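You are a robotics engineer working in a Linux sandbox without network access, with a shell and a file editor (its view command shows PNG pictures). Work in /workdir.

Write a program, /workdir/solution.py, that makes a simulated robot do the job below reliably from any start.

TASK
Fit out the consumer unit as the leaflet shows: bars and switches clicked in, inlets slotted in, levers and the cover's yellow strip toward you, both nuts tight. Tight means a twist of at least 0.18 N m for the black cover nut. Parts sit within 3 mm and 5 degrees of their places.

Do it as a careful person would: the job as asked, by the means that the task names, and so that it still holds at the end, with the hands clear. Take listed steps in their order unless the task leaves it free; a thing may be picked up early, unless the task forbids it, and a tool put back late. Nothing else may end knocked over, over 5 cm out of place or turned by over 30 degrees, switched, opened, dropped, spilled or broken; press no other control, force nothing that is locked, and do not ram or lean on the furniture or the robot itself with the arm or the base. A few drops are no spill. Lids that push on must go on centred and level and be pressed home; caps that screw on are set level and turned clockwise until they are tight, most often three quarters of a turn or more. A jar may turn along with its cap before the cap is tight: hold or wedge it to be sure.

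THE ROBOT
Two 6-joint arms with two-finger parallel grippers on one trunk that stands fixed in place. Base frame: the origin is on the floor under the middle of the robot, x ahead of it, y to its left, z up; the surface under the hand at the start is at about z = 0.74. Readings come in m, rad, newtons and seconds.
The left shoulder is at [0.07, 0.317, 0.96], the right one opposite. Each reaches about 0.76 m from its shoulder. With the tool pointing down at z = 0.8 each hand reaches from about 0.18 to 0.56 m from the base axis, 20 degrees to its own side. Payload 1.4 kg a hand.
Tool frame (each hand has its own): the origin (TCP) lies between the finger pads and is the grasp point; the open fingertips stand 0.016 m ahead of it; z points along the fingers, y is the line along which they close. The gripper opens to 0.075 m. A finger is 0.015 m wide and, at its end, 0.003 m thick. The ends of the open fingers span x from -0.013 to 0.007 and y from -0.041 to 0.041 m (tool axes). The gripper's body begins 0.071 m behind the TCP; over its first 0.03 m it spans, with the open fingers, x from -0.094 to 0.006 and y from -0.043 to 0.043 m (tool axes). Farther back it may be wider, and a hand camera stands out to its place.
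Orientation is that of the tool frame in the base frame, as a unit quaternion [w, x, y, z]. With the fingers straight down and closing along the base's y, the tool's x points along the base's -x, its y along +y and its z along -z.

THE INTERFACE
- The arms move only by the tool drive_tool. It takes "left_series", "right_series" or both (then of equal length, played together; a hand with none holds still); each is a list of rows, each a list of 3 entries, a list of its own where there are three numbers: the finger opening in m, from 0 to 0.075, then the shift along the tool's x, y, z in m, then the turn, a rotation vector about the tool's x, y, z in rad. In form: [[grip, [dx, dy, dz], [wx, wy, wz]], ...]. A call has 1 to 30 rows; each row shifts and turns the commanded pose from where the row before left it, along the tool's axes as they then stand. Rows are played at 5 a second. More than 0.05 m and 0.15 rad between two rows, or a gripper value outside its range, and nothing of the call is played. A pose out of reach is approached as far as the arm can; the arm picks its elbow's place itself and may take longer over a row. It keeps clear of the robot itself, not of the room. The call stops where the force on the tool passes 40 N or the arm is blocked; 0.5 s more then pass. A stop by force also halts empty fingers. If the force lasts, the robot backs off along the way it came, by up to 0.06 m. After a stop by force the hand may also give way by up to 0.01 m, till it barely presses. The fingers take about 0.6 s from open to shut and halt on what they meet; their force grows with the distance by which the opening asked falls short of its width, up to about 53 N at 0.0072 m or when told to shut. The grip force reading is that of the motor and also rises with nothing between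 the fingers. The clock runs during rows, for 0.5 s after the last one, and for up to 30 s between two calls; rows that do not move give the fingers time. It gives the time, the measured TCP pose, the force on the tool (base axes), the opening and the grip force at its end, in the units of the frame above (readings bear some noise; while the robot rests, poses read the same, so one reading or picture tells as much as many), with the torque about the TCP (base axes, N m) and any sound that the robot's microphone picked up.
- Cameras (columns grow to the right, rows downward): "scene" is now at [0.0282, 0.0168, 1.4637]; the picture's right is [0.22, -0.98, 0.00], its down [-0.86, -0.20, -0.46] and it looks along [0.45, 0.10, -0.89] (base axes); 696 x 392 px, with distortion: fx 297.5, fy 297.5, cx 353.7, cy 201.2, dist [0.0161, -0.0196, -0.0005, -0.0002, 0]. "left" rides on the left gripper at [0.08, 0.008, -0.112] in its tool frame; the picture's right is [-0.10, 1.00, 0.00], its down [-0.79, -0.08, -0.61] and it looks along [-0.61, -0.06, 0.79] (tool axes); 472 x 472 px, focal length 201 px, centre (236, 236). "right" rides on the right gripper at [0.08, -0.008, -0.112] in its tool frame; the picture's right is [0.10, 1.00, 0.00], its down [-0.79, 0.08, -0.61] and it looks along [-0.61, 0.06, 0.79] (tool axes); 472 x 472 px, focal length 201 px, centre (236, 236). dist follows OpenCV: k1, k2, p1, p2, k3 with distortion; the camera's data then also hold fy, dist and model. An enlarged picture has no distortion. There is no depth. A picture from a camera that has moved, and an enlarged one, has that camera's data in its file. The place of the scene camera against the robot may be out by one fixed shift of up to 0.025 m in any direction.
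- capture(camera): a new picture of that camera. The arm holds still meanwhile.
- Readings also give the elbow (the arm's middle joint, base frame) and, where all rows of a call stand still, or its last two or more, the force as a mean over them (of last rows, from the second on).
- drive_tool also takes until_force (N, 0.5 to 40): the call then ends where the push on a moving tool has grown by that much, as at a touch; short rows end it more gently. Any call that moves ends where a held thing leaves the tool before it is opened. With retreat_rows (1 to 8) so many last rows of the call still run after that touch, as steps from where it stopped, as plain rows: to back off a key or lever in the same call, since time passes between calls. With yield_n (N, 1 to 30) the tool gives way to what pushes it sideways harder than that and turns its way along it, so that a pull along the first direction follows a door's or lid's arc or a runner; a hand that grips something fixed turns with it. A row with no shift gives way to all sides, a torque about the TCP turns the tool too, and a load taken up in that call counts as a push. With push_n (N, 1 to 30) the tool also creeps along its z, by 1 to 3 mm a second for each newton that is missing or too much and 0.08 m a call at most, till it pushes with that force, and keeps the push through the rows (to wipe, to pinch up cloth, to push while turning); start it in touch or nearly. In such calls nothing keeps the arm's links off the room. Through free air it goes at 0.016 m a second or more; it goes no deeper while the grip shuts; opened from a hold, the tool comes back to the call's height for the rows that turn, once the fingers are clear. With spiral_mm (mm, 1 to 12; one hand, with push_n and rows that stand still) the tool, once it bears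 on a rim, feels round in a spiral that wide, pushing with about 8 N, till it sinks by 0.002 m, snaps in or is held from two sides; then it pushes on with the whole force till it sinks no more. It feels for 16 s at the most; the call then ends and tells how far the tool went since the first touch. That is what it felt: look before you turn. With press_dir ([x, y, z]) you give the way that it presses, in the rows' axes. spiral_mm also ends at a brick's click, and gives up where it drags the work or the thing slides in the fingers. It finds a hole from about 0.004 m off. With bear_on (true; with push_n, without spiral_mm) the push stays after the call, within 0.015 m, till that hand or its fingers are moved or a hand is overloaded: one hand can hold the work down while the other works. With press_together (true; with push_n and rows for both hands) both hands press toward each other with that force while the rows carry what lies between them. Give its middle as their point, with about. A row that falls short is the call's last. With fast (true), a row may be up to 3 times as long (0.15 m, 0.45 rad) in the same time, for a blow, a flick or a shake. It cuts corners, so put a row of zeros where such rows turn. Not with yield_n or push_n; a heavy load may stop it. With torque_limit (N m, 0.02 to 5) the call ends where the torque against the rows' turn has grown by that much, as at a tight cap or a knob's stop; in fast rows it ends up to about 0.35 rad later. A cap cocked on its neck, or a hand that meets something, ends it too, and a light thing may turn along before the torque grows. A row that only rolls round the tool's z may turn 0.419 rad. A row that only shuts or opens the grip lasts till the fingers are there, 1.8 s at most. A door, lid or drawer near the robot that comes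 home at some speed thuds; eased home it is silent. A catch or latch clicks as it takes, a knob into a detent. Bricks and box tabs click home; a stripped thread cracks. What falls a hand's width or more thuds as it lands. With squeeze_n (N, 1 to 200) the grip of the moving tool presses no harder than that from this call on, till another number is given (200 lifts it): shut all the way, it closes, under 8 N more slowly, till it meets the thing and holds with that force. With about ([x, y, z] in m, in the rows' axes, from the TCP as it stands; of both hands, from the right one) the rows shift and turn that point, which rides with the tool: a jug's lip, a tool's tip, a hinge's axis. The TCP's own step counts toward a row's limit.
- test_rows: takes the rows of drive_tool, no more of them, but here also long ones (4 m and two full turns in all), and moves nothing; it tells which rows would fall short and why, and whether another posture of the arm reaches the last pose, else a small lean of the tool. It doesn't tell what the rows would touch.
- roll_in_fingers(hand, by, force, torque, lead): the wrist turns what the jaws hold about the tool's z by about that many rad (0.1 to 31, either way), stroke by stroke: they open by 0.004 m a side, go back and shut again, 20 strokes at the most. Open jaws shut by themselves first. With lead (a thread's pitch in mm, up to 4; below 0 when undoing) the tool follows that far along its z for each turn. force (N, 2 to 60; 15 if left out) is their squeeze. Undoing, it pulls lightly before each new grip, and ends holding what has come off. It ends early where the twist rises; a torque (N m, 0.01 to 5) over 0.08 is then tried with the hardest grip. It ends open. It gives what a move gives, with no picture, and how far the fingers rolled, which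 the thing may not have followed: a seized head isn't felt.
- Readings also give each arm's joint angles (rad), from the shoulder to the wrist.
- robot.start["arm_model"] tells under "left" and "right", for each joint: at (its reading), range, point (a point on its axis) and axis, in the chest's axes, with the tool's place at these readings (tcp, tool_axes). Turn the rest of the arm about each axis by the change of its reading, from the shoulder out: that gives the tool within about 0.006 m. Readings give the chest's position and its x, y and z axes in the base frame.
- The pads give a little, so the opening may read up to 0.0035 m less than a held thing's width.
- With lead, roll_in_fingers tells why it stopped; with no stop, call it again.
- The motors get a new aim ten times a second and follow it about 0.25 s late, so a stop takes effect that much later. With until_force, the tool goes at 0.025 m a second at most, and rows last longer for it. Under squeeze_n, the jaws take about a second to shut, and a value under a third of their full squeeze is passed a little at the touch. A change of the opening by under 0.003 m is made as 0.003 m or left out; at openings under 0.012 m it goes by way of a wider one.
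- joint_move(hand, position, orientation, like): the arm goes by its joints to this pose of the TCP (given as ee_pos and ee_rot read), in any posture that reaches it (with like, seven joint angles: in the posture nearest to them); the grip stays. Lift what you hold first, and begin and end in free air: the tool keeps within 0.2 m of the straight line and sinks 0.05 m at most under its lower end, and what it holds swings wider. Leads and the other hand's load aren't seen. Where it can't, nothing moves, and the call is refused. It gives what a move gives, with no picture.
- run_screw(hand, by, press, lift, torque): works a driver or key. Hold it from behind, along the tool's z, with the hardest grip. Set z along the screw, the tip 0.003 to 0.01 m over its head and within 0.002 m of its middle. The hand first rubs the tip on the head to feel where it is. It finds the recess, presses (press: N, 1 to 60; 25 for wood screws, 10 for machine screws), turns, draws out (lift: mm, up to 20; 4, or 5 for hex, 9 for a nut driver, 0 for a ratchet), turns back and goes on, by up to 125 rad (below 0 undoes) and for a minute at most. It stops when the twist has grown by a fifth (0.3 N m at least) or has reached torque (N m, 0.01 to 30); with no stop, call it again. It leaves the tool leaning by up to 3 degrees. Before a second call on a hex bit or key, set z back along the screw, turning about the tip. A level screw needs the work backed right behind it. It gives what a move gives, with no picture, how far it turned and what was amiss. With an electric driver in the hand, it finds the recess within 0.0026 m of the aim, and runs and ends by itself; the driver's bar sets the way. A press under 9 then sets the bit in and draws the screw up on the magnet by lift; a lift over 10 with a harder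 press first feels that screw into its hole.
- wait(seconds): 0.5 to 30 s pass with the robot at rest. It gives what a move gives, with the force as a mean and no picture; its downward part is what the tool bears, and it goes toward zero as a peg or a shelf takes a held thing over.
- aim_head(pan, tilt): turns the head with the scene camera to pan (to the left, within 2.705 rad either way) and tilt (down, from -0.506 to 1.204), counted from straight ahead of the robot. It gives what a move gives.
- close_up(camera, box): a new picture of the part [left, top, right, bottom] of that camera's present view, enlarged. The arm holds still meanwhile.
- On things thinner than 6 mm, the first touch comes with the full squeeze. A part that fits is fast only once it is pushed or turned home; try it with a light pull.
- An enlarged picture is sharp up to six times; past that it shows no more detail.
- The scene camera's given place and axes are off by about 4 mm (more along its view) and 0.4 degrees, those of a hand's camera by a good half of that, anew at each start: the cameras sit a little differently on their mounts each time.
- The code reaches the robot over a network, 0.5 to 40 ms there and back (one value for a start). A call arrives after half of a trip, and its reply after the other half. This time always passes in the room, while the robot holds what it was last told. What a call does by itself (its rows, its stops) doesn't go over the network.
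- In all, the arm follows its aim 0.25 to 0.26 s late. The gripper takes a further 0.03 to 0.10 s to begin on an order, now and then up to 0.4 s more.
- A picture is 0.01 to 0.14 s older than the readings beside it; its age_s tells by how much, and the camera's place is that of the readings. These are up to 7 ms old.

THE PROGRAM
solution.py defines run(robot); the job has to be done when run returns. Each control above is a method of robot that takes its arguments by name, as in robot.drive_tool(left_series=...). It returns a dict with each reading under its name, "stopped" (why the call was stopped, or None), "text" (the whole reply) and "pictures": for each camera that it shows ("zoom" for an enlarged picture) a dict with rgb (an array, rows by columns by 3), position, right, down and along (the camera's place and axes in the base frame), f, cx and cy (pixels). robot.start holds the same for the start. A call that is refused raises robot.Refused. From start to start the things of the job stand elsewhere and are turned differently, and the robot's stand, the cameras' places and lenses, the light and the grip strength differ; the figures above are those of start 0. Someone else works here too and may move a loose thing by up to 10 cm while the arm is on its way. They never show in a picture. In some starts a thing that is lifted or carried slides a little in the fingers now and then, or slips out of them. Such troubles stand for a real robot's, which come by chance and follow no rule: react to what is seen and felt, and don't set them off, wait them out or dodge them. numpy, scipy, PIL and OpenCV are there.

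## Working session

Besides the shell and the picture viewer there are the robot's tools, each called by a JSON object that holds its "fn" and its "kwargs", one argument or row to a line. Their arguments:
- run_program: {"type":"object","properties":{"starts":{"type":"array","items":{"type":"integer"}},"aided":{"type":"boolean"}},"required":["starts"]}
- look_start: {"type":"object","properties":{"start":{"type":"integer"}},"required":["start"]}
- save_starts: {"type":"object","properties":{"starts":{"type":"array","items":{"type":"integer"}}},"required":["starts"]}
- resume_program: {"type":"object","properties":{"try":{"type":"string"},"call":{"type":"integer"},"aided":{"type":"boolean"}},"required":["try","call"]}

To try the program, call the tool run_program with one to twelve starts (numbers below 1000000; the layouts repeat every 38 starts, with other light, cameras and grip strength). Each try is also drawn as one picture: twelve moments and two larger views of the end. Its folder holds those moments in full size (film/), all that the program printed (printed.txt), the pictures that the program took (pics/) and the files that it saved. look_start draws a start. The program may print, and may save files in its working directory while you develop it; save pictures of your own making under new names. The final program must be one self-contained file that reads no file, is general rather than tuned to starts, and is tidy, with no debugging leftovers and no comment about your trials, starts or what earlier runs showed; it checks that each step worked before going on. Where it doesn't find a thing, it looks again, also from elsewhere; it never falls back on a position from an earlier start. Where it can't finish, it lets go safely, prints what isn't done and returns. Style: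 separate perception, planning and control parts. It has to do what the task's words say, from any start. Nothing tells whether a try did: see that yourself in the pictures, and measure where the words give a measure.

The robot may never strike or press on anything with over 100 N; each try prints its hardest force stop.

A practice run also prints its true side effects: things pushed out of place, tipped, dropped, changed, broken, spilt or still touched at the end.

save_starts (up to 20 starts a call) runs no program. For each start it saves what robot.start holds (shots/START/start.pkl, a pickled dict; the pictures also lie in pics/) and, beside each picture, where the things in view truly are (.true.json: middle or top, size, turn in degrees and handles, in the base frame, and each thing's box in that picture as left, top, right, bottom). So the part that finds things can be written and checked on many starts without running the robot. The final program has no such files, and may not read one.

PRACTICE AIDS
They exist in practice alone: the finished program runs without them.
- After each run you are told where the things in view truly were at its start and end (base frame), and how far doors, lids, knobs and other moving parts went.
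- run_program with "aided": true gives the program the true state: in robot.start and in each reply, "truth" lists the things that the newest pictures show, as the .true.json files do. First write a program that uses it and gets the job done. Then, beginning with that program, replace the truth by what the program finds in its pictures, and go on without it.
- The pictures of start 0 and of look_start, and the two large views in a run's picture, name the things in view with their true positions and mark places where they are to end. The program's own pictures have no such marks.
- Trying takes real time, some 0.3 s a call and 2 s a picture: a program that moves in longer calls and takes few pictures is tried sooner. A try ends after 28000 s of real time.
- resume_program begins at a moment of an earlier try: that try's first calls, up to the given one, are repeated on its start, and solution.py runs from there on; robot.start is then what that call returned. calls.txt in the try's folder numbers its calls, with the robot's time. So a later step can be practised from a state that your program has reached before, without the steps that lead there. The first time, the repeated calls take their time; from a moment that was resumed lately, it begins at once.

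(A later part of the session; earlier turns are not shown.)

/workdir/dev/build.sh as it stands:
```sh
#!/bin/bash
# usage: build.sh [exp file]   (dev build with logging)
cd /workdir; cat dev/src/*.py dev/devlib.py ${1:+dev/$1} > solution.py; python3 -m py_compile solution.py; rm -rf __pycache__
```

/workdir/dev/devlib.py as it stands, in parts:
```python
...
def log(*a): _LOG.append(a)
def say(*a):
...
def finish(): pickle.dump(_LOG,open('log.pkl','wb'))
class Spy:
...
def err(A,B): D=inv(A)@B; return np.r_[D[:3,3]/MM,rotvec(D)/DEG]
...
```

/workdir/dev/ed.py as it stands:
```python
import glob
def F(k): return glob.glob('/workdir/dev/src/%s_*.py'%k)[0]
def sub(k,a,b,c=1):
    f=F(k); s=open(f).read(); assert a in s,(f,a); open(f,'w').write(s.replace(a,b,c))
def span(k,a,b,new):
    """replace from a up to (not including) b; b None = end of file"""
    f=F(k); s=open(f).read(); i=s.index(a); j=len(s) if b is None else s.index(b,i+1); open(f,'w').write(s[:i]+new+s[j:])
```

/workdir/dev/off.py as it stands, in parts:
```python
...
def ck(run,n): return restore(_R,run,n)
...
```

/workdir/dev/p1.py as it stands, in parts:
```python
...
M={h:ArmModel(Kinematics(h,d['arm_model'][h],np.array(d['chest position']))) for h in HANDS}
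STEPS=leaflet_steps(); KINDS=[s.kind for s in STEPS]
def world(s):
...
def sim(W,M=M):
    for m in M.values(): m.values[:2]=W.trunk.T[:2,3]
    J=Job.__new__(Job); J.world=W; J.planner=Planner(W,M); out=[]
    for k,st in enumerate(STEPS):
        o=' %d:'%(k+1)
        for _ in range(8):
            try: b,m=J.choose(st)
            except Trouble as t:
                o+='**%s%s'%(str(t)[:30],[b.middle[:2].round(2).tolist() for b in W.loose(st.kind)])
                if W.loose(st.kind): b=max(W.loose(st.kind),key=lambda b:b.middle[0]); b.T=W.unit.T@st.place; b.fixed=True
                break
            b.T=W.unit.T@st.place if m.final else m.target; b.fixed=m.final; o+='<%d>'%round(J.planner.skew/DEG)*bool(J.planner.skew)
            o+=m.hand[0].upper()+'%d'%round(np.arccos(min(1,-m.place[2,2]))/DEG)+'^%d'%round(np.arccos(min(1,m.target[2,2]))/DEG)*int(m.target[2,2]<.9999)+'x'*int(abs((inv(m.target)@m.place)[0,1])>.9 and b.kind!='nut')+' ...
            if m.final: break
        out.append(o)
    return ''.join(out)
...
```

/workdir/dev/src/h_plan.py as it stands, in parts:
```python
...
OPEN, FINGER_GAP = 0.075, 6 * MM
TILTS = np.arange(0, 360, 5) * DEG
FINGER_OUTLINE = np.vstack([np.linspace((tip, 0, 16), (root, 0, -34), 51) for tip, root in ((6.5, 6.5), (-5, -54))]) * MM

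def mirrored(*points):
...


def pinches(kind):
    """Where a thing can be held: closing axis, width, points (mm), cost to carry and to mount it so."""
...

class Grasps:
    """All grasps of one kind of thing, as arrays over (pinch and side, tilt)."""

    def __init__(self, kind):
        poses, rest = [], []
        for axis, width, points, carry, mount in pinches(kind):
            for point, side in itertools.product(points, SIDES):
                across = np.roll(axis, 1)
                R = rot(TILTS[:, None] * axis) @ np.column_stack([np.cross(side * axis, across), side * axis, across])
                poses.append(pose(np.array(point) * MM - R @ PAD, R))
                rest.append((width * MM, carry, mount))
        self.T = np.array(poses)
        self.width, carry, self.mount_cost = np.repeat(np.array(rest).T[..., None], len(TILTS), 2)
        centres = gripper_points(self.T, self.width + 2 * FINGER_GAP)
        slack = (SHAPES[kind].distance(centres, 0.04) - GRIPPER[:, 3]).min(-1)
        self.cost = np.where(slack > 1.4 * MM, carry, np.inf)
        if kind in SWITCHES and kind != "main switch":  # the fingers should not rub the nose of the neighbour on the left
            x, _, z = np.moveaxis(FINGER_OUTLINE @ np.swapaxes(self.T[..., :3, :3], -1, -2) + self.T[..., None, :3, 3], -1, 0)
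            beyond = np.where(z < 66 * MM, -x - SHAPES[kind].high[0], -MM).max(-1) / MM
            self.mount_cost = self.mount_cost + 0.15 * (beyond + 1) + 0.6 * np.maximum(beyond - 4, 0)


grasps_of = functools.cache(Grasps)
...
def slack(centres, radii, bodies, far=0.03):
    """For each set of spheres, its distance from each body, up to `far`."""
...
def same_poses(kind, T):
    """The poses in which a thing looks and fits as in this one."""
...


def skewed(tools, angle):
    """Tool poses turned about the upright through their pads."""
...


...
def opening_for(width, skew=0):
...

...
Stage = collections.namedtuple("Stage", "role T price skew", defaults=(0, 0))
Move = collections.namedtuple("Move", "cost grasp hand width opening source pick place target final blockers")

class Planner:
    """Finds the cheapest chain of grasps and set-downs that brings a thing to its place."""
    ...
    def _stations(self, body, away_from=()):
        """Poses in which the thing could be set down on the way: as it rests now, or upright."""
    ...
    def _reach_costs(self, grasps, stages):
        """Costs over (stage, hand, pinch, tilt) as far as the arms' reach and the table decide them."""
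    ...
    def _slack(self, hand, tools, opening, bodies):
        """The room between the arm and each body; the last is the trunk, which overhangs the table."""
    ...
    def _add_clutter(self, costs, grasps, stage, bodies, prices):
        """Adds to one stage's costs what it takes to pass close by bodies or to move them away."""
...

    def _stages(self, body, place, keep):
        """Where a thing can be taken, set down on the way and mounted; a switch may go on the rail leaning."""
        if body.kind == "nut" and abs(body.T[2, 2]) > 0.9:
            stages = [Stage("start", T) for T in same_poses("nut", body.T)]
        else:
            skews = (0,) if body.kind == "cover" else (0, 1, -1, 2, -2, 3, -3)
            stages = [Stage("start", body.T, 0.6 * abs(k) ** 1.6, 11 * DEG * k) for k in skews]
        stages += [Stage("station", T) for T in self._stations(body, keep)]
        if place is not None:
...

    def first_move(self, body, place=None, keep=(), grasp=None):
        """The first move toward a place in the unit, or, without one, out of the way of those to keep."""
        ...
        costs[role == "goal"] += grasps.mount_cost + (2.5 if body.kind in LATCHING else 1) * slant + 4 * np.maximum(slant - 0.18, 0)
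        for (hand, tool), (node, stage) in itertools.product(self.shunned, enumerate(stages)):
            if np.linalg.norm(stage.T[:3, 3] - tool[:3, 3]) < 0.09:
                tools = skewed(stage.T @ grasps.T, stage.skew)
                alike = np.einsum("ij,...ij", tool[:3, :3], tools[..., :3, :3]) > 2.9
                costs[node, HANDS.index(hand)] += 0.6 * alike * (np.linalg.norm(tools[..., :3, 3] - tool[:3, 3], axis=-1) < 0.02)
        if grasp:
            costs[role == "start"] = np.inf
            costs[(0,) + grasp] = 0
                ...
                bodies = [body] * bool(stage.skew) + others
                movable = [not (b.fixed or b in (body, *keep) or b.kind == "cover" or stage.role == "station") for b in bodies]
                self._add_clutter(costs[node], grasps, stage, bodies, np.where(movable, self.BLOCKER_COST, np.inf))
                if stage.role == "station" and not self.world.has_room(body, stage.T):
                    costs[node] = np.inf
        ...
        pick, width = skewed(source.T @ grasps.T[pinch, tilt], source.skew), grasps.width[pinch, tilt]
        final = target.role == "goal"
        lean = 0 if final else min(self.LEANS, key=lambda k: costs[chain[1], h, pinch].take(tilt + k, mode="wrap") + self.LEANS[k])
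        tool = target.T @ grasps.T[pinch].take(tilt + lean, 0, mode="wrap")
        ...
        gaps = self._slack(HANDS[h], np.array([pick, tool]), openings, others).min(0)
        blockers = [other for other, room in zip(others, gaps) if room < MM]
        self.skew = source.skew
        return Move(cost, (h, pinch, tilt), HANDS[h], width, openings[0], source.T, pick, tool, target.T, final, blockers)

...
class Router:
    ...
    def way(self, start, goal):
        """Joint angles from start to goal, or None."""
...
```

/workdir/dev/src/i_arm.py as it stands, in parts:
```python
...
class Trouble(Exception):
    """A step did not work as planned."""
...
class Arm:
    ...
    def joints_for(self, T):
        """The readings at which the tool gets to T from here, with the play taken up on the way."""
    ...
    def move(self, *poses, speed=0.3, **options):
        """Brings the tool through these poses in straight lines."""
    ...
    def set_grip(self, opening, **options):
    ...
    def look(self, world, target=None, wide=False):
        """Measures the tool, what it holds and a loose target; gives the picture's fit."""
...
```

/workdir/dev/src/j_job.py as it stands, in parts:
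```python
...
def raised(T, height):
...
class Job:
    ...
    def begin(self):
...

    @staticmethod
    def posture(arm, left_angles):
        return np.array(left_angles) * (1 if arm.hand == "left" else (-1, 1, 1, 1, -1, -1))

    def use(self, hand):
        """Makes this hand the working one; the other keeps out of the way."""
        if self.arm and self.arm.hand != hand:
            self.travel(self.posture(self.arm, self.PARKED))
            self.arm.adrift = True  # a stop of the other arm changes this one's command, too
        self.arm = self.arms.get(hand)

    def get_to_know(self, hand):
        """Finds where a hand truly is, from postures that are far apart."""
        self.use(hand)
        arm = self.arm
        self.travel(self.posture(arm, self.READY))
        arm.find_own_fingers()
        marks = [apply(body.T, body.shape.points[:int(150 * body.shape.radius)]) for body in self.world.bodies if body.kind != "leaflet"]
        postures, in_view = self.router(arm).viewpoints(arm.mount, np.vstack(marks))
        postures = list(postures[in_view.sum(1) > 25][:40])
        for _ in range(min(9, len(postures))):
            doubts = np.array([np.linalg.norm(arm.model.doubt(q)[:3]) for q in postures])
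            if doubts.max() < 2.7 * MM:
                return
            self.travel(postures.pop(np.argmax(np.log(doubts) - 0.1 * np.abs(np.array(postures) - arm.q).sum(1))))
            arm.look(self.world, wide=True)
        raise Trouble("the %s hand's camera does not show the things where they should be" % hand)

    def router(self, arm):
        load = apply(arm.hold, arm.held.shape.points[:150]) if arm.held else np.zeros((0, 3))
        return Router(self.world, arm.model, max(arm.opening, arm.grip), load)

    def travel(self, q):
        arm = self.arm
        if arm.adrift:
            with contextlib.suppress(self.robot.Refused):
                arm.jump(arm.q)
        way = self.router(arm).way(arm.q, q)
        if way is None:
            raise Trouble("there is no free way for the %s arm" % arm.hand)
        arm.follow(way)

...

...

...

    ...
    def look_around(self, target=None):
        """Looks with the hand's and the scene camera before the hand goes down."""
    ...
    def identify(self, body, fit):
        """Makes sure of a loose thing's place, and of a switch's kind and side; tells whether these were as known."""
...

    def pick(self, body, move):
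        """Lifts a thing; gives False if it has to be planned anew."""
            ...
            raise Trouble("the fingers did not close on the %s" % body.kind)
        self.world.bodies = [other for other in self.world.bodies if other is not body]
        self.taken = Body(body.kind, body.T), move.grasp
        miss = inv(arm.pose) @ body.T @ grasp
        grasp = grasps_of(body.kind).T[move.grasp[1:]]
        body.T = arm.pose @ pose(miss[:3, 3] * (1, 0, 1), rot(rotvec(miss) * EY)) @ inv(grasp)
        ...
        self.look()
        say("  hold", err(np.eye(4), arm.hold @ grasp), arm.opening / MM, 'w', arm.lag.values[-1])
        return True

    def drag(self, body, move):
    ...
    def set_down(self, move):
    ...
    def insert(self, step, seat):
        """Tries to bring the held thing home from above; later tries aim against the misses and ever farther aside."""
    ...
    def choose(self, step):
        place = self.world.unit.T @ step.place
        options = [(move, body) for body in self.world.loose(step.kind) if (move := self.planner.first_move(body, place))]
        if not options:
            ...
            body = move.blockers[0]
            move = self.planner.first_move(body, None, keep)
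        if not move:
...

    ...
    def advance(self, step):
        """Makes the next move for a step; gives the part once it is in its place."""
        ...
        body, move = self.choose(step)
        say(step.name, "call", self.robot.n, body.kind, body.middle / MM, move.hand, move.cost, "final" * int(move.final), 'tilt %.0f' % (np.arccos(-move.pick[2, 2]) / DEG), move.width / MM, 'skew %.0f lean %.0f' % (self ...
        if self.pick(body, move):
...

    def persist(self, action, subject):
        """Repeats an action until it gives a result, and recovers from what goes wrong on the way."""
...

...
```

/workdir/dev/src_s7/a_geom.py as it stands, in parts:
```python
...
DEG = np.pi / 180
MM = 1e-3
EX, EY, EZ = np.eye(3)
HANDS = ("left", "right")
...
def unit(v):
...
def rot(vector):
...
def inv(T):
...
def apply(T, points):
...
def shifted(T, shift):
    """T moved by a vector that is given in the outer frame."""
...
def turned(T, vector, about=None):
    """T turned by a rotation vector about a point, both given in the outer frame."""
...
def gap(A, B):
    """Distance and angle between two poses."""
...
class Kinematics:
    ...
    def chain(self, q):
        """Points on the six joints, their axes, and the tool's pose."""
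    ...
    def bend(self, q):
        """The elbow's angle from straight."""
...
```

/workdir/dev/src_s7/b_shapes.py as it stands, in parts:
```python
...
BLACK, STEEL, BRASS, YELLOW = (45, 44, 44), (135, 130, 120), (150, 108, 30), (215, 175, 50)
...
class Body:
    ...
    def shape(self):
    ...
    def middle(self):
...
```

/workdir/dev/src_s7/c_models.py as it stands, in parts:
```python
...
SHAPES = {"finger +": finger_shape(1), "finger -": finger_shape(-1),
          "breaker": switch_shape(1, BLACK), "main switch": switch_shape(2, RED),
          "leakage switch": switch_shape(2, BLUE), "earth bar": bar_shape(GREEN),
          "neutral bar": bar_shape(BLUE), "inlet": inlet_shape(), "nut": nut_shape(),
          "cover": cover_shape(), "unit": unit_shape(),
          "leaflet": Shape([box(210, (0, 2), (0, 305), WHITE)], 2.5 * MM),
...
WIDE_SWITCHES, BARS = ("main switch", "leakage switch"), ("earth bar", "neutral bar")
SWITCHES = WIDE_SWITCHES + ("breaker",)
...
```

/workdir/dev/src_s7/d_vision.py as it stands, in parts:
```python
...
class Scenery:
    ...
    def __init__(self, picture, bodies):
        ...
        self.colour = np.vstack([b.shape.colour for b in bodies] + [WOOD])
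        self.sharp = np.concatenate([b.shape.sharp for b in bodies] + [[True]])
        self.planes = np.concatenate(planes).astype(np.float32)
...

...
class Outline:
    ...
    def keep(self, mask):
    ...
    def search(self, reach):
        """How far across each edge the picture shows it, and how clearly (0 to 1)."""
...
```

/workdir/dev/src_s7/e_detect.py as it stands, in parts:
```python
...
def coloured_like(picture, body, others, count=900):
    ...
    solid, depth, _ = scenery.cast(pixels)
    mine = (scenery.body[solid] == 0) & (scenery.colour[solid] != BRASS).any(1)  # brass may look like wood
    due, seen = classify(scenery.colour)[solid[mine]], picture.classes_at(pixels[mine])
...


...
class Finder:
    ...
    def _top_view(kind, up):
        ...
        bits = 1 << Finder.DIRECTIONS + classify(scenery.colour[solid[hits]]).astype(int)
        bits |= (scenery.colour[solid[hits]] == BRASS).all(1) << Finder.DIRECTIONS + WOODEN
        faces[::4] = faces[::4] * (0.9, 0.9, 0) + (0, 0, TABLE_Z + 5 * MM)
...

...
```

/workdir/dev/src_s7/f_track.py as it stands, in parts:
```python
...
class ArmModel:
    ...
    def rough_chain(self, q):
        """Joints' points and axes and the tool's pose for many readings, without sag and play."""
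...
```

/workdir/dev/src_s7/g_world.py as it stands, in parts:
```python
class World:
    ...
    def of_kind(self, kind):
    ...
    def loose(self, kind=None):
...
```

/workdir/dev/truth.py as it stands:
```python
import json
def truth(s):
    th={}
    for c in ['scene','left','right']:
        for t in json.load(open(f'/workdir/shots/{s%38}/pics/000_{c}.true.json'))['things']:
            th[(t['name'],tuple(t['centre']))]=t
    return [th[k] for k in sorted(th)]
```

```bash
cd /workdir/dev && cp src_s7/*.py src/
python3 - <<'E'
from ed import *
sub('h','''class Grasps:
    """All grasps of one kind of thing, as arrays over (pinch and side, tilt)."""

    def __init__(self, kind):
        poses, rest = [], []
        for axis, width, points, carry, mount in pinches(kind):''','''def pulls(kind):
    """Pinches at the very edge of a lying switch, good enough to drag it: at a foot, an end or the nose."""
    aside = SHAPES[kind].high[0] / MM - 7
    return [(EY, 23.2, mirrored((aside, 29.4, -5)), 0.2, np.inf), (EZ, 44, mirrored((aside, 39, 22)), 0, np.inf),
            (EY, 44.2, [(aside, 0, 64), (-aside, 0, 64)], 0, np.inf)]


class Grasps:
    """All grasps of one kind of thing, as arrays over (pinch and side, tilt)."""

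    def __init__(self, kind, places=pinches):
        poses, rest = [], []
        for axis, width, points, carry, mount in places(kind):''')
span('h','    def _stages(self','    def first_move','''    @staticmethod
    def _starts(body):
        if body.kind == "nut" and abs(body.T[2, 2]) > 0.9:
            return [Stage("start", T) for T in same_poses("nut", body.T)]
        skews = (0,) if body.kind == "cover" else (0, 1, -1, 2, -2, 3, -3)
        return [Stage("start", body.T, 0.6 * abs(k) ** 1.6, 11 * DEG * k) for k in skews]

    def _stages(self, body, place, keep):
        """Where a thing can be taken, set down on the way and mounted; a switch may go on the rail leaning."""
        stages = self._starts(body) + [Stage("station", T) for T in self._stations(body, keep)]
        if place is not None:
            stages += [Stage("goal", T) for T in same_poses(body.kind, place)]
            for lean in (2.5, 5, 7.5, 10) * (body.kind in SWITCHES):
                stages.append(Stage("goal", place @ turned(np.eye(4), lean * DEG * EX, (0, -0.025, 0.005)), 0.14 * lean))
        return stages

    def _prices(self, bodies, keep):
        """What it costs to move each of these bodies out of the way."""
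        return np.array([np.inf if body.fixed or body in keep or body.kind == "cover" else self.BLOCKER_COST for body in bodies])

    def _shun(self, costs, grasps, stages):
        """Adds to the costs of the grasps that are like those which have failed."""
        for (hand, tool), (node, stage) in itertools.product(self.shunned, enumerate(stages)):
            if np.linalg.norm(stage.T[:3, 3] - tool[:3, 3]) < 0.09:
                tools = skewed(stage.T @ grasps.T, stage.skew)
                alike = np.einsum("ij,...ij", tool[:3, :3], tools[..., :3, :3]) > 2.9
                costs[node, HANDS.index(hand)] += 0.6 * alike * (np.linalg.norm(tools[..., :3, 3] - tool[:3, 3], axis=-1) < 0.02)

    def next_move(self, body, place=None, keep=()):
        """The cheaper of lifting a thing and dragging it; or None."""
        moves = self.first_move(body, place, keep), self.drag(body, keep)
        return min(filter(None, moves), key=lambda move: move.cost, default=None)

    def drag(self, body, keep):
        """A move that pulls a far, lying switch nearer; or None."""
        homes = np.array([(self.models[hand].kinematics.root - body.middle) * (1, 1, 0) for hand in HANDS])
        if body.kind not in SWITCHES or abs(body.T[2, 0]) < 0.9 or np.linalg.norm(homes, axis=1).min() < 0.64:
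            return None
        grasps, others, stages = grasps_of(body.kind, pulls), self.world.others(body), self._starts(body)
        costs, prices = self._reach_costs(grasps, stages), self._prices(others, keep)
        self._shun(costs, grasps, stages)
        for stage_costs, stage in zip(costs, stages):
            own = [body] * bool(stage.skew)
            self._add_clutter(stage_costs, grasps, stage, own + others, self._prices(own + others, (body, *keep)))
        node, h, pinch, tilt = np.unravel_index(costs.argmin(), costs.shape)
        pick, width = skewed(body.T @ grasps.T[pinch, tilt], stages[node].skew), grasps.width[pinch, tilt]
        opening, best = opening_for(width, stages[node].skew), None
        for length, angle in itertools.product((0.03, 0.06, 0.09), np.arange(-45, 46, 15) * DEG):
            shifts = np.linspace(0, rot(angle * EZ) @ unit(homes[h]) * length, 5)[1:]
            gaps = np.minimum(self._slack(HANDS[h], shifted(pick, shifts), np.full(4, opening), others),
                              slack(apply(body.T, body.shape.points) + shifts[:, None], 3 * MM, others)).min(0)
            cost = 4.5 + costs.min() + prices[gaps < MM].sum() + 10 * abs(np.linalg.norm(homes[h] - shifts[-1]) - 0.61) + 0.3 * abs(angle)
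            if cost < (best.cost if best else np.inf):
                blockers = list(itertools.compress(others, gaps < MM))
                best = Move(cost, "drag", (h, pinch, tilt), HANDS[h], width, opening, body.T, pick,
                            shifted(pick, shifts[-1]), shifted(body.T, shifts[-1]), blockers)
        return best

''')
span('h','''        for (hand, tool), (node, stage) in itertools.product(self.shunned, enumerate(stages)):
            if np.linalg.norm(stage.T[:3, 3] - tool[:3, 3]) < 0.09:
                tools = skewed(stage.T @ grasps.T, stage.skew)
                alike = np.einsum("ij,...ij", tool[:3, :3], tools[..., :3, :3]) > 2.9
                costs[node, HANDS.index(hand)] += 0.6 * alike * (np.linalg.norm(tools[..., :3, 3] - tool[:3, 3], axis=-1) < 0.02)
        if grasp:''','''            costs[role == "start"] = np.inf''','''        self._shun(costs, grasps, stages)
        if grasp:
''')
sub('h','''                movable = [not (b.fixed or b in (body, *keep) or b.kind == "cover" or stage.role == "station") for b in bodies]
                self._add_clutter(costs[node], grasps, stage, bodies, np.where(movable, self.BLOCKER_COST, np.inf))
''','''                prices = self._prices(bodies, bodies if stage.role == "station" else (body, *keep))
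                self._add_clutter(costs[node], grasps, stage, bodies, prices)
''')
sub('h','''        final = target.role == "goal"
        lean = 0 if final else''','''        aim = "mount" if target.role == "goal" else "set down"
        lean = 0 if aim == "mount" else''')
sub('h','''        blockers = [other for other, room in zip(others, gaps) if room < MM]
        self.skew = source.skew
        return Move(cost, (h, pinch, tilt), HANDS[h], width, openings[0], source.T, pick, tool, target.T, final, blockers)''','''        blockers = list(itertools.compress(others, gaps < MM))
        return Move(cost, aim, (h, pinch, tilt), HANDS[h], width, openings[0], source.T, pick, tool, target.T, blockers)''')
sub('h','"cost grasp hand width opening source pick place target final blockers"','"cost aim grasp hand width opening source pick place target blockers"')
span('j','    def pick(self','        self.world.bodies = [other','''    def close_on(self, body, move):
        """Shuts the fingers on a thing; gives the tool's due pose, or None if it has to be planned anew."""
        body.T = move.source
        self.use(move.hand)
        arm = self.arm
        arm.grip = move.opening
        self.travel(arm.joints_for(raised(move.pick, Planner.LIFT)))
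        if not self.identify(body, self.look_around(body)):
            return None
        deeper = 4 * MM * unit(move.pick[:3, 2] * (1, 1, 0)) * (move.aim == "drag")
        grasp = inv(move.source) @ move.pick
        arm.move(raised(body.T @ grasp, 0.035), body.T @ grasp)
        for _ in range(2):
            self.look(body)
            say("  at", err(body.T @ grasp, arm.pose))
            if gap(arm.pose, body.T @ grasp)[0] > 1.5 * MM:
                arm.move(body.T @ grasp)
            if gap(arm.pose, body.T @ grasp)[0] < 4 * MM:
                if deeper.any():
                    arm.move(shifted(body.T @ grasp, deeper), touching=True)
                arm.set_grip(0)
                return body.T @ grasp
        self.planner.shunned.append((arm.hand, move.pick))
        raise Trouble("the fingers did not get round the %s" % body.kind)

    def drag(self, body, move):
        """Pulls a thing along the table, and finds it again."""
        arm, shift = self.arm, (move.place - move.pick)[:3, 3]
        say("  drag", arm.opening / MM, shift / MM, arm.kinematics.bend(arm.q))
        if arm.opening > move.width - 6 * MM:
            arm.move(shifted(arm.pose, shift + 2 * MM * EZ), speed=0.2, touching=True)
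            body.T = shifted(body.T, shift)
        else:
            self.planner.shunned.append((arm.hand, move.pick))
        arm.set_grip(max(arm.opening + FINGER_GAP, move.opening))
        arm.move(raised(arm.pose, Planner.LIFT))
        self.identify(body, self.look(body))

    def lift(self, body, move, due):
        """Lifts a thing that the fingers have shut on."""
        arm = self.arm
        if not -4 * MM < arm.opening - move.width < 2 * MM:
            self.planner.shunned.append((arm.hand, move.pick))
            say("  opening", arm.opening / MM)
            arm.set_grip(max(arm.opening + 2 * FINGER_GAP, move.opening))
            raise Trouble("the fingers did not close on the %s" % body.kind)
''')
sub('j','miss = inv(arm.pose) @ body.T @ grasp\n','miss = inv(arm.pose) @ due\n')
sub('j','''arm.lag.values[-1])
        return True
''','''arm.lag.values[-1])
''')
sub('j','(move := self.planner.first_move(body, place))','(move := self.planner.next_move(body, place))')
sub('j','move = self.planner.first_move(body, None, keep)','move = self.planner.next_move(body, None, keep)')
span('j','        say(step.name, "call"','    def persist','''        say(step.name, "call", self.robot.n, body.kind, body.middle / MM, move.hand, move.cost, move.aim.replace("mount", "final"), 'tilt %.0f' % (np.arccos(-move.pick[2, 2]) / DEG), move.width / MM, 'skew %.0f lean %.0f' % ((move.opening - move.width - 2 * FINGER_GAP) / .07 / DEG, move.target[2, 1] / DEG * (move.aim == "mount")))
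        due = self.close_on(body, move)
        if due is not None and move.aim == "drag":
            self.drag(body, move)
        elif due is not None:
            self.lift(body, move, due)
            if move.aim == "mount":
                self.mount(step, move)
                return body
            self.set_down(move)
        return None

''')
E
sed -i "s/m\.final/(m.aim=='mount')/g; s/; o+='<%d>'%round(J.planner.skew\/DEG)\*bool(J.planner.skew)/; sk=round((m.opening-m.width-.012)\/.07\/DEG); o+='<%d>'%sk*(sk>3)/; s/if m.width else '~'/if m.aim!='drag' else '~'/" p1.py
cat > t7.py <<'E'
exec(open('/workdir/dev/p1.py').read().split("if __name__")[0])
for s in (2,5,8,10,11,12):
    W=world(s)
    for dx in (0.02,0,-0.02):
        for m in M.values(): m.values[:2]=W.trunk.T[:2,3]+(dx,0)
        P=Planner(W,M)
        b=max((b for b in W.loose() if b.kind in WIDE_SWITCHES),key=lambda b:b.middle[0])
        t=time.time(); m=P.drag(b,()); f=P.first_move(b,W.unit.T@STEPS[8].place)
        print(s,dx,b.middle/MM,f and round(f.cost,1),m and ('%.1f'%m.cost,m.width/MM,round(m.opening/MM),(m.place-m.pick)[:3,3]/MM,[x.kind for x in m.blockers],round(np.arccos(-m.pick[2,2])/DEG)),'%.1f'%(time.time()-t))
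E
python3 t7.py | sed 's/np.float64//g'
```

```text
2 0.02 [836.0 257.4 757.9] None ('7.2', (23.2), 35, array([-20.0,  22.3,   0.0]), [], 55) 0.5
2 0 [836.0 257.4 757.9] None None 0.2
2 -0.02 [836.0 257.4 757.9] None None 0.2
5 0.02 [723.4 199.2 757.9] 5.1 ('5.2', (23.2), 35, array([-48.3, -35.6,   0.0]), [], 50) 0.6
5 0 [723.4 199.2 757.9] 5.7 ('5.2', (23.2), 35, array([-48.3, -35.6,   0.0]), [], 55) 0.5
5 -0.02 [723.4 199.2 757.9] 6.7 ('5.3', (23.2), 35, array([-48.3, -35.6,   0.0]), [], 55) 0.5
8 0.02 [728.3 325.1 757.9] 4.3 ('4.7', (44.0), 56, array([-60.0,  -2.3,   0.0]), [], 55) 0.8
8 0 [728.3 325.1 757.9] 4.4 ('4.8', (44.0), 56, array([-60.0,  -2.3,   0.0]), [], 55) 0.7
8 -0.02 [728.3 325.1 757.9] 4.7 ('5.0', (44.0), 56, array([-60.0,  -2.3,   0.0]), [], 55) 0.7
10 0.02 [713.3 242.8 757.9] 7.1 ('8.0', (23.2), 35, array([-23.0, -19.3,   0.0]), ['breaker'], 55) 0.5
10 0 [713.3 242.8 757.9] 7.6 ('8.4', (23.2), 35, array([-23.0, -19.3,   0.0]), ['breaker'], 55) 0.5
10 -0.02 [713.3 242.8 757.9] 8.4 ('10.8', (44.0), 69, array([-38.6,  46.0,   0.0]), ['breaker'], 55) 0.5
11 0.02 [744.1 340.3 757.9] 6.4 ('10.0', (44.2), 56, array([-80.5,  40.3,   0.0]), ['leakage switch'], 55) 0.6
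11 0 [744.1 340.3 757.9] 6.2 ('10.5', (44.2), 56, array([-80.5,  40.3,   0.0]), ['leakage switch'], 55) 0.4
11 -0.02 [744.1 340.3 757.9] 7.2 ('11.1', (44.2), 70, array([-80.5,  40.3,   0.0]), ['leakage switch'], 55) 0.4
12 0.02 [706.3 115.1 757.9] 7.1 ('10.3', (44.0), 75, array([-25.7,  15.4,   0.0]), ['breaker'], 55) 1.0
12 0 [706.3 115.1 757.9] 11.1 ('12.7', (23.2), 35, array([-57.7,  16.5,   0.0]), ['breaker', 'breaker'], 40) 0.6
12 -0.02 [706.3 115.1 757.9] None ('11.6', (23.2), 62, array([-57.7,  16.5,   0.0]), ['breaker'], 55) 0.3
```

```bash
cd /workdir/dev && cat > t8.py <<'E'
exec(open('/workdir/dev/off.py').read())
sys.path.insert(0,'/workdir/dev'); os.chdir('/workdir/dev')
from truth import truth
for d in sorted(glob.glob('/workdir/runs/03[345]*')):
    n=min(int(f[:-4]) for f in os.listdir(d+'/ck')); s=int(d.split('start')[1])
    try: job=ck(d.split('/')[-1],n)[0]
    except Exception as e: print(d,e); continue
    T=[np.array(t['centre']) for t in truth(s%38) if 'breaker' in t['name']]
    off=np.median([min((b.middle-c for c in T),key=np.linalg.norm) for b in job.world.of_kind('breaker')],0)
    o=[]
    for h,a in job.arms.items():
        q=np.array([0,1.5,-1.2,.3,0,0]); o.append((a.model.rough_chain(q)[0][1]-off-a.kinematics.chain(q)[0][1])/MM)
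    print(s,off/MM,*o,job.arms['left'].kinematics.root/MM)
E
python3 t8.py
```

```text
15 [ -5.2 -15.1   0.5] [ 3.5 -0.0 -1.7] [ 5.9 -2.9 -1.5] [ 60.0 300.0 959.9]
16 [-22.5 -12.1   0.5] [ 6.1 -1.7 -1.9] [19.0  2.8 -4.6] [ 59.7 299.9 960.0]
17 [  5.4 -16.8   0.5] [ 0.1 -2.0  1.0] [ 8.4 -1.9 -3.4] [ 60.1 300.0 959.9]
18 [-14.3  -9.3   0.5] [-5.1 -1.2 -1.6] [ 4.8 -1.6 -1.7] [ 60.1 300.1 960.1]
19 [15.9  6.2  0.5] [-12.6   5.1  -0.9] [ 4.3  1.8 -2.9] [ 59.9 300.0 960.0]
20 [-10.3 -16.8   0.5] [-9.7  0.7 -0.5] [ 2.0  4.2 -1.6] [ 59.9 299.9 960.0]
23 [-11.2  -1.9   0.5] [ 9.5  1.8 -1.9] [-9.9  1.0 -0.2] [ 60.0 300.0 960.0]
45 [ 10.4 -12.9   0.5] [-7.4  1.1 -1.8] [-2.1  0.6 -0.7] [ 60.0 300.1 960.0]
24 [-11.2  14.8   0.5] [-9.7 -1.7 -0.3] [ 6.5 -0.0 -1.2] [ 59.9 300.0 960.0]
28 [-22.4  -1.3   0.5] [-3.2 -1.3 -1.3] [-2.3 -1.5 -1.7] [ 60.0 300.0 960.0]
32 [ -0.6 -22.1   0.5] [6.2 3.6 0.2] [ 8.9 -0.3 -2.6] [ 59.9 300.0 960.0]
37 [ -5.5 -10.9   0.5] [ 0.7  3.4 -0.0] [12.9 -2.2 -1.0] [ 59.9 300.0 960.0]
53 [11.8 -4.7  0.5] [ 3.1 -1.5 -0.3] [ 7.6 -4.2 -2.7] [ 59.9 299.9 960.1]
56 [ -3.8 -15.0   0.5] [-4.2  3.5 -1.4] [-0.9  3.2 -1.9] [ 60.0 299.9 960.0]
57 [-18.9   4.2   0.5] [-13.7   0.3  -2.6] [ 7.1 -1.8 -2.5] [ 60.0 299.8 959.9]
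83 [ 10.7 -14.0   0.5] [-7.5 -0.5 -1.0] [ 1.4 -1.1 -0.1] [ 60.0 300.0 960.0]
2 [18.3 -4.3  0.5] [12.0  1.7 -2.3] [-7.2  1.6 -0.9] [ 59.9 300.1 960.0]
53 [12.1 -4.5  0.5] [ 3.5 -1.3 -1.2] [ 7.8 -3.9 -3.0] [ 59.9 299.9 960.1]
```

```bash
cd /workdir/dev && grep -n TILTS src/*.py; python3 - <<'E'
from ed import *
sub('h','TILTS = np.arange(0, 360, 5) * DEG\n','')
sub('h','''    def __init__(self, kind, places=pinches):
        poses, rest = [], []
        for axis, width, points, carry, mount in places(kind):''','''    def __init__(self, kind, places=pinches, step=5):
        poses, rest, tilts = [], [], np.arange(0, 360, step) * DEG
        for axis, width, points, carry, mount in places(kind):''')
sub('h','TILTS','tilts',5)
sub('h','grasps_of(body.kind, pulls)','grasps_of(body.kind, pulls, 2)')
span('h','    aside = SHAPES[kind].high[0] / MM - 7','class Grasps','''    sites = ((EY, 23.2, 29.4, -5, 0.2), (EZ, 44, 39, 22, 0), (EY, 44.2, 0, 64, 0))
    return [(axis, width, mirrored((SHAPES[kind].high[0] / MM - depth, y, z)), cost + 2 / depth, np.inf)
            for axis, width, y, z, cost in sites for depth in (3, 9)]


''')
sub('h','cost = 4.5 + costs.min()','cost = 4.3 + costs.min()')
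E
python3 t7.py | sed 's/np.float64//g' | head -6
cat > exp20.py <<'E'

def run(robot):
  job=Job(Spy(robot))
  try:
    job.begin()
    root=job.arms['left'].kinematics.root
    def choose(step):
        b=max((b for b in job.world.loose() if b.kind in WIDE_SWITCHES and abs(b.T[2,0])>.9),key=lambda b:np.linalg.norm(b.middle-root))
        m=job.planner.drag(b,()); keep=[]
        while m and m.blockers:
            keep.append(b); b=m.blockers[0]; m=job.planner.next_move(b,None,keep)
        return b,m
    job.choose=choose; global checkpoint; checkpoint=lambda *a:say('CK')
    for k in range(4):
        if not choose(0)[1]: break
        job.advance(job.steps[7])
  except Exception: say(traceback.format_exc())
  finish()
E
./build.sh exp20.py
```

```text
src/h_plan.py:9:TILTS = np.arange(0, 360, 5) * DEG
src/h_plan.py:56:                R = rot(TILTS[:, None] * axis) @ np.column_stack([np.cross(side * axis, across), side * axis, across])
src/h_plan.py:60:        self.width, carry, self.mount_cost = np.repeat(np.array(rest).T[..., None], len(TILTS), 2)
2 0.02 [836.0 257.4 757.9] None ('9.1', (23.2), 35, array([-60.1,  67.0,   0.0]), ['main switch'], 56) 1.1
2 0 [836.0 257.4 757.9] None None 0.3
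2 -0.02 [836.0 257.4 757.9] None None 0.3
5 0.02 [723.4 199.2 757.9] 5.1 ('5.1', (23.2), 35, array([-48.3, -35.6,   0.0]), [], 50) 0.7
5 0 [723.4 199.2 757.9] 5.7 ('5.1', (23.2), 35, array([-48.3, -35.6,   0.0]), [], 52) 0.6
5 -0.02 [723.4 199.2 757.9] 6.7 ('5.4', (23.2), 35, array([-24.2, -17.8,   0.0]), [], 56) 0.6
```

{"fn": "run_program", "kwargs": {
  "starts": [53,2,24]
}}

```text
start 53: the program ran to its end; ended at 116 s after 73 calls; force stops 0; side effects: none; picture: runs/036_start53/film.png
truly, at the start (base frame, m): cable inlet middle [0.389, -0.179, 0.758], turned -171.0 degrees; cable inlet middle [0.359, -0.003, 0.758], turned -116.0 degrees; cable inlet middle [0.309, -0.057, 0.758], turned -110.0 degrees; cable inlet middle [0.393, -0.072, 0.758], turned 171.0 degrees; white front cover middle [0.521, -0.362, 0.763], turned 170.0 degrees; red main switch middle [0.747, 0.353, 0.758], turned 3.0 degrees; blue earth leakage switch middle [0.494, 0.462, 0.758], turned -127.0 degrees; narrow circuit breaker middle [0.713, 0.135, 0.776], turned -82.0 degrees; narrow circuit breaker middle [0.498, 0.378, 0.776], turned -90.0 degrees; narrow circuit breaker middle [0.485, 0.333, 0.776], turned -78.0 degrees; blue earth leakage switch middle [0.382, 0.325, 0.758], turned 174.0 degrees; narrow circuit breaker middle [0.499, 0.277, 0.776], turned -78.0 degrees; narrow circuit breaker middle [0.624, 0.204, 0.776], turned -103.0 degrees; narrow circuit breaker middle [0.407, 0.153, 0.776], turned -92.0 degrees; green earth bar middle [0.388, 0.073, 0.746], turned -101.0 degrees; blue neutral bar middle [0.605, 0.304, 0.746], turned 131.0 degrees
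truly, at the end (base frame, m): cable inlet middle [0.389, -0.179, 0.758], turned -171.0 degrees; cable inlet middle [0.359, -0.003, 0.758], turned -116.0 degrees; cable inlet middle [0.309, -0.057, 0.758], turned -110.0 degrees; cable inlet middle [0.393, -0.072, 0.758], turned 171.0 degrees; white front cover middle [0.521, -0.362, 0.763], turned 170.0 degrees; red main switch middle [0.66, 0.367, 0.758], turned 3.0 degrees; blue earth leakage switch middle [0.494, 0.462, 0.758], turned -127.0 degrees; narrow circuit breaker middle [0.713, 0.135, 0.776], turned -82.0 degrees; narrow circuit breaker middle [0.498, 0.378, 0.776], turned -90.0 degrees; narrow circuit breaker middle [0.508, 0.199, 0.776], turned -20.0 degrees; blue earth leakage switch middle [0.382, 0.325, 0.758], turned 174.0 degrees; narrow circuit breaker middle [0.499, 0.277, 0.776], turned -78.0 degrees; narrow circuit breaker middle [0.624, 0.204, 0.776], turned -103.0 degrees; narrow circuit breaker middle [0.407, 0.153, 0.776], turned -92.0 degrees; green earth bar middle [0.388, 0.073, 0.746], turned -101.0 degrees; blue neutral bar middle [0.605, 0.304, 0.746], turned 131.0 degrees

start 2: the program ran to its end; ended at 88 s after 49 calls; force stops 0; side effects: none; picture: runs/036_start2/film.png
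truly, at the start (base frame, m): cable inlet middle [0.368, -0.059, 0.758], turned 119.0 degrees; cable inlet middle [0.408, 0.007, 0.758], turned 50.0 degrees; cable inlet middle [0.347, 0.044, 0.758], turned -38.0 degrees; cable inlet middle [0.361, -0.202, 0.758], turned -34.0 degrees; white front cover middle [0.449, -0.42, 0.763], turned 157.0 degrees; red main switch middle [0.683, 0.314, 0.758], turned -88.0 degrees; blue earth leakage switch middle [0.817, 0.262, 0.758], turned 5.0 degrees; narrow circuit breaker middle [0.69, 0.111, 0.776], turned -67.0 degrees; narrow circuit breaker middle [0.51, 0.39, 0.776], turned -82.0 degrees; narrow circuit breaker middle [0.478, 0.337, 0.776], turned -92.0 degrees; blue earth leakage switch middle [0.629, 0.223, 0.776], turned -100.0 degrees; narrow circuit breaker middle [0.403, 0.215, 0.776], turned -93.0 degrees; narrow circuit breaker middle [0.535, 0.278, 0.776], turned -85.0 degrees; narrow circuit breaker middle [0.541, 0.182, 0.776], turned -105.0 degrees; green earth bar middle [0.366, 0.3, 0.746], turned 165.0 degrees; blue neutral bar middle [0.539, 0.468, 0.746], turned 114.0 degrees
truly, at the end (base frame, m): cable inlet middle [0.368, -0.059, 0.758], turned 119.0 degrees; cable inlet middle [0.408, 0.007, 0.758], turned 50.0 degrees; cable inlet middle [0.347, 0.044, 0.758], turned -38.0 degrees; cable inlet middle [0.361, -0.202, 0.758], turned -34.0 degrees; white front cover middle [0.449, -0.42, 0.763], turned 157.0 degrees; red main switch middle [0.683, 0.314, 0.758], turned -88.0 degrees; blue earth leakage switch middle [0.817, 0.262, 0.758], turned 5.0 degrees; narrow circuit breaker middle [0.69, 0.111, 0.776], turned -67.0 degrees; narrow circuit breaker middle [0.51, 0.39, 0.776], turned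 -82.0 degrees; narrow circuit breaker middle [0.48, 0.34, 0.776], turned -100.0 degrees; blue earth leakage switch middle [0.629, 0.223, 0.776], turned -100.0 degrees; narrow circuit breaker middle [0.403, 0.215, 0.776], turned -93.0 degrees; narrow circuit breaker middle [0.535, 0.278, 0.776], turned -85.0 degrees; narrow circuit breaker middle [0.541, 0.182, 0.776], turned -105.0 degrees; green earth bar middle [0.366, 0.3, 0.746], turned 165.0 degrees; blue neutral bar middle [0.539, 0.468, 0.746], turned 114.0 degrees

start 24: the program ran to its end; ended at 98 s after 56 calls; force stops 0; side effects: none; picture: runs/036_start24/film.png
truly, at the start (base frame, m): cable inlet middle [0.632, 0.019, 0.758], turned -40.0 degrees; cable inlet middle [0.286, -0.079, 0.758], turned -41.0 degrees; cable inlet middle [0.354, -0.183, 0.758], turned -36.0 degrees; cable inlet middle [0.249, -0.23, 0.758], turned -153.0 degrees; white front cover middle [0.413, -0.481, 0.763], turned -141.0 degrees; red main switch middle [0.369, 0.398, 0.758], turned -11.0 degrees; blue earth leakage switch middle [0.749, 0.302, 0.758], turned -28.0 degrees; narrow circuit breaker middle [0.614, 0.11, 0.776], turned -113.0 degrees; narrow circuit breaker middle [0.351, 0.303, 0.776], turned -86.0 degrees; narrow circuit breaker middle [0.529, 0.333, 0.776], turned -87.0 degrees; blue earth leakage switch middle [0.622, 0.238, 0.758], turned 155.0 degrees; narrow circuit breaker middle [0.45, 0.259, 0.776], turned -86.0 degrees; narrow circuit breaker middle [0.44, 0.204, 0.776], turned -80.0 degrees; narrow circuit breaker middle [0.409, 0.153, 0.776], turned -102.0 degrees; green earth bar middle [0.635, 0.464, 0.746], turned 42.0 degrees; blue neutral bar middle [0.326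, 0.015, 0.746], turned -69.0 degrees
truly, at the end (base frame, m): cable inlet middle [0.632, 0.019, 0.758], turned -40.0 degrees; cable inlet middle [0.286, -0.079, 0.758], turned -41.0 degrees; cable inlet middle [0.354, -0.183, 0.758], turned -36.0 degrees; cable inlet middle [0.249, -0.23, 0.758], turned -153.0 degrees; white front cover middle [0.413, -0.481, 0.763], turned -141.0 degrees; red main switch middle [0.369, 0.398, 0.758], turned -11.0 degrees; blue earth leakage switch middle [0.691, 0.311, 0.758], turned -27.0 degrees; narrow circuit breaker middle [0.614, 0.11, 0.776], turned -113.0 degrees; narrow circuit breaker middle [0.351, 0.303, 0.776], turned -86.0 degrees; narrow circuit breaker middle [0.529, 0.333, 0.776], turned -87.0 degrees; blue earth leakage switch middle [0.622, 0.238, 0.758], turned 155.0 degrees; narrow circuit breaker middle [0.45, 0.259, 0.776], turned -86.0 degrees; narrow circuit breaker middle [0.44, 0.204, 0.776], turned -80.0 degrees; narrow circuit breaker middle [0.409, 0.153, 0.776], turned -102.0 degrees; green earth bar middle [0.635, 0.464, 0.746], turned 42.0 degrees; blue neutral bar middle [0.326, 0.015, 0.746], turned -69.0 degrees
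```

```bash
cd /workdir/dev && for s in 53 24 2; do echo == $s; awk '/CK/{f=1} f' ../runs/036_start$s/log.txt | sed 's/  */ /g; s/\[ /[/g' | cut -c1-150 | grep -v "^ File\|^ [\^~]\|look\|CK" | head -24; done; grep look ../runs/036_start2/log.txt | tail -3
```

```text
== 53
 78 main switch (part 8) call 43 breaker [497.0 328.2 776.5] left 1.06 set down tilt 15 44.20 skew -0 lean 0
 85 at [-0.3 0.8 -0.3 0.1 0.1 -0.1]
 89 hold [0.2 -0.1 0.3 -0.1 -0.0 -0.1] 43.80 w 1.26
 98 down [1.5 -0.3 1.6 -0.0 -0.2 0.0] w 1.19
 102 rests (0.90,118)
 102 main switch (part 8) call 60 main switch [759.4 348.7 757.9] left 4.82 drag tilt 56 23.20 skew -0 lean 0
 108 at [3.7 1.1 0.0 0.3 0.5 0.2]
 110 drag 22.20 [-88.3 17.2 0.0] 1.04
== 24
 78 main switch (part 8) call 43 leakage switch [738.4 317.0 757.9] left 4.94 drag tilt 56 23.20 skew -0 lean 0
 85 at [-1.4 1.1 -1.5 -0.1 0.3 -0.2]
 88 drag 22.50 [-58.3 14.1 0.0] 0.85
== 2
 78 main switch (part 8) call 41 breaker [496.3 332.8 776.5] left 1.03 set down tilt 0 44.20 skew -0 lean 0
 84 wood nut 0.25 446.80
 86 at [1.2 0.8 0.1 -0.2 0.4 0.0]
 89 !! 49 drive_tool stopped in row 6 (left hand): the held thing left the tool; the commanded pose is now the measured one []
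 89 Traceback (most recent call last):
 job.advance(job.steps[7])
 self.lift(body, move, due)
 arm.move(clear, raised(clear, Planner.LIFT))
 self.follow(way, speed, **options)
 self.send(commands, **options)
 raise Trouble("the %s arm fell short: %s" % (self.hand, self.reply["stopped"] or "out of reach"))
<run_path>.Trouble: the left arm fell short: stopped in row 6 (left hand): the held thing left the tool; the commanded pose is now the measured one

  75   look #10 l (0.83,1549)  corr [ 1.2 -0.2 -0.0] 0.1
  83   look #11 l (0.87,975)  corr [-0.4 -0.3  0.5] 0.2
  86   look #12 l (0.86,499)  corr [ 0.0 -0.3  0.7] 0.1
```

```bash
cd /workdir/dev && python3 - <<'E'
from ed import *
sub('d','''        self.sharp = np.concatenate([b.shape.sharp''','''        self.metal = (self.colour[:, None] == (BRASS, STEEL)).all(2).any(1)  # metal may look like wood
        self.sharp = np.concatenate([b.shape.sharp''')
sub('e',"(scenery.colour[solid] != BRASS).any(1)  # brass may look like wood","~scenery.metal[solid]")
sub('e',"(scenery.colour[solid[hits]] == BRASS).all(1) <<","scenery.metal[solid[hits]] <<")
sub('g',"(scenery.colour[solid] != BRASS).any(1)","~scenery.metal[solid]")
E
cat > t9.py <<'E'
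exec(open('/workdir/dev/off.py').read())
job,step=ck('034_start56',276)[:2]
P=job.planner; W=job.world
print(W.unit.T[:3,3]/MM, np.arctan2(W.unit.T[1,0],W.unit.T[0,0])/DEG)
g=grasps_of('inlet')
for st in job.steps[3:7]:
    place=W.unit.T@st.place
    stages=[Stage('goal',T) for T in same_poses('inlet',place)]
    c=P._reach_costs(g,stages)+g.mount_cost
    print(st.name,place[:3,3]/MM,np.isfinite(c).sum())
    for n,h,p,t in np.argwhere(np.isfinite(c))[:0 if st is not job.steps[3] and st.name!=step.name else 40]:
        if n: continue
        tool=stages[n].T@g.T[p,t]; o=W.others(None)
        gaps=P._slack(HANDS[h],tool[None],opening_for(g.width[p,t])[None],o)[0]
        print('  ',HANDS[h],p,round(np.arccos(-tool[2,2])/DEG),'%.2f'%c[n,h,p,t],[(b.kind,round(x/MM,1)) for b,x in zip(o,gaps) if x<3*MM])
print(step.name,[b.middle/MM for b in W.loose('inlet')])
E
python3 t9.py | sed 's/np.float64//g'
```

```text
[590.9 -78.8 740.0] -80.86850231874166
inlet (part 4) [656.7  16.8 743.5] 16
   left 6 55 0.80 [('unit', (1.1)), ('earth bar', (-7.2))]
   left 6 60 0.62 [('unit', (-6.5)), ('earth bar', (-13.9))]
   left 8 55 0.80 [('earth bar', (-5.3))]
   left 8 60 0.62 [('unit', (-5.4)), ('earth bar', (-13.6))]
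   right 6 55 0.83 [('unit', (1.1)), ('earth bar', (-7.2))]
   right 6 60 0.63 [('unit', (-6.5)), ('earth bar', (-13.9))]
   right 8 55 0.84 [('earth bar', (-5.3))]
   right 8 60 0.63 [('unit', (-5.4)), ('earth bar', (-13.6))]
inlet (part 5) [665.6 -38.5 743.5] 12
inlet (part 6) [674.4 -93.8 743.5] 16
inlet (part 7) [ 683.3 -149.1  743.5] 20
inlet (part 4) [array([ 416.8, -112.3,  758.0]), array([380.4, -55.0, 758.0]), array([ 488.1, -204.7,  758.0]), array([ 506.5, -262.3,  758.0])]
```

```bash
cd /workdir/dev && grep -c "final.*lean [1-9]" ../runs/0[23]*/log.txt | grep -v ":0"; grep -A3 " poke " ../runs/0[23]*/log.txt | grep -v look | sed 's/..\/runs\///; s/log.txt//; s/  */ /g' | cut -c1-150 | head -40; awk '/final.*lean [1-9]/{f=1} f' ../runs/034_start83/log.txt | head -32 | sed 's/  */ /g; s/\[ /[/g' | cut -c1-170
```

```text
../runs/033_start18/log.txt:4
../runs/033_start45/log.txt:4
../runs/034_start83/log.txt:1
033_start17/:1023 poke right tilt 4
033_start17/-1030 !! 584 drive_tool heard: snap ['heard']
033_start17/-1030 pressed 30 [-0.6 0.0 29.6] True
033_start17/-1032 latches lacking 0
--
033_start45/:1296 poke right tilt 28
033_start45/-1305 pressed 35 [-2.0 0.2 33.9] False
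033_start45/:1310 poke right tilt 28
033_start45/-1317 pressed 35 [-0.7 0.3 33.9] False
033_start45/:1322 poke right tilt 28
033_start45/-1330 pressed 35 [ 2.2 2.0 33.7] False
033_start45/:1335 poke right tilt 32
033_start45/-1342 pressed 35 [ 0.8 0.7 33.1] False
033_start45/-1345 latches lacking 1
--
034_start83/:1081 poke right tilt 28
034_start83/-1090 pressed 35 [ 5.7 2.3 34.2] False
034_start83/:1097 poke right tilt 32
034_start83/-1105 !! 630 drive_tool stopped in row 2 (right hand): the arm was blocked (hand on something outside); the commanded pose is now the meas
034_start83/-1105 TROUBLE the right arm fell short: stopped in row 2 (right hand): the arm was blocked (hand on something outside); the commanded pose
034_start83/-1120 found [] #162
1033 leakage switch (part 13) call 585 leakage switch [338.8 90.7 757.9] right 2.88 final tilt 55 44.20 skew 0 lean 2
1041 look #153 r (0.85,648) corr [-0.3 -0.1 -0.2] 0.1
1044 look #154 r (0.66,302) corr [0.1 -0.2 -0.3] 0.0
1044 at [0.1 -0.3 0.5 -0.5 -0.2 -0.4]
1049 look #155 r (0.86,430) corr [-0.2 0.0 -0.9] 0.1 held (0.70,75)
1049 hold [0.7 0.0 -0.3 -0.2 0.3 0.1] 44.20 w 2.08
1060 look #156 r (0.80,1272) corr [-0.2 0.1 -0.3] 0.1 held (0.92,65)
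1063 look #157 r (0.78,1274) corr [0.7 -0.3 0.9] 0.1 held (0.93,66)
1063 CK 601 hover
1066 hover [-0.2 1.3 4.3 0.3 -0.0 -0.1]
1068 hover [-0.2 -0.9 -0.3 -0.1 0.0 0.3]
1071 look #158 r (0.78,1311) corr [-0.1 -0.2 -0.5] 0.1 held (0.93,58)
1071 seen [-1.1 -0.3 -0.3 0.0 0.7 0.4] bend 0.40
1075 look #159 r (0.80,1231) corr [0.5 -0.1 0.6] 0.1
1075 sits 0.92 0.87
1081 look #160 r (0.81,1347) corr [-0.3 -0.4 -0.2] 0.1
1081 poke right tilt 28
1090 pressed 35 [5.7 2.3 34.2] False
1097 look #161 r (0.84,1241) corr [-0.6 -0.3 -0.9] 0.1
1097 poke right tilt 32
1105 !! 630 drive_tool stopped in row 2 (right hand): the arm was blocked (hand on something outside); the commanded pose is now the measured one []
1105 TROUBLE the right arm fell short: stopped in row 2 (right hand): the arm was blocked (hand on something outside); the commanded pose is now the measured one
1120 found [] #162
1120 CK 646 move
1120 TROUBLE no leakage switch is within reach
1127 found [] #163
1127 CK 658 move
1127 TROUBLE no leakage switch is within reach
1127 Traceback (most recent call last):
 File "solution.py", line 2326, in persist
 if result := action(subject):
 ~~~~~~^^^^^^^^^
```

```bash
cd /workdir/dev && python3 - <<'E'
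import glob,re
for d in sorted(glob.glob('/workdir/runs/0[23]*/log.txt')):
    L=open(d).read().split('\n'); o=[]; n=0
    for i,l in enumerate(L):
        if '(part' in l: part=l; st='lift'
        if '  hold' in l: st='travel'; n+=1
        if 'held (' in l and st=='travel': st='down'
        if 'left the tool' in l and '!!' in l:
            f=next((x for x in L[i:i+14] if 'found [(' in x),'')
            m=re.search(r"found \[\('(.*?)', array\((.*?)\), array\((.*?)\)",f)
            o.append('   #%d %s %s row%s %s -> %s'%(n,re.search(r'call \d+ (.*?\])',part)[1] if 'call' in part else part[:40],st,re.search(r'row (\d+)',l)[1],'thud'*('thud' in l+L[i+2]),m and m.groups()))
    if n>8 or o: print(d.split('/')[-2],n,'refits',sum('refit' in l and 'True' in l for l in L)); [print(re.sub(' +',' ',x)) for x in o]
E
```

```text
Traceback (most recent call last):
  File "<stdin>", line 7, in <module>
NameError: name 'st' is not defined. Did you mean: 'set'?
```

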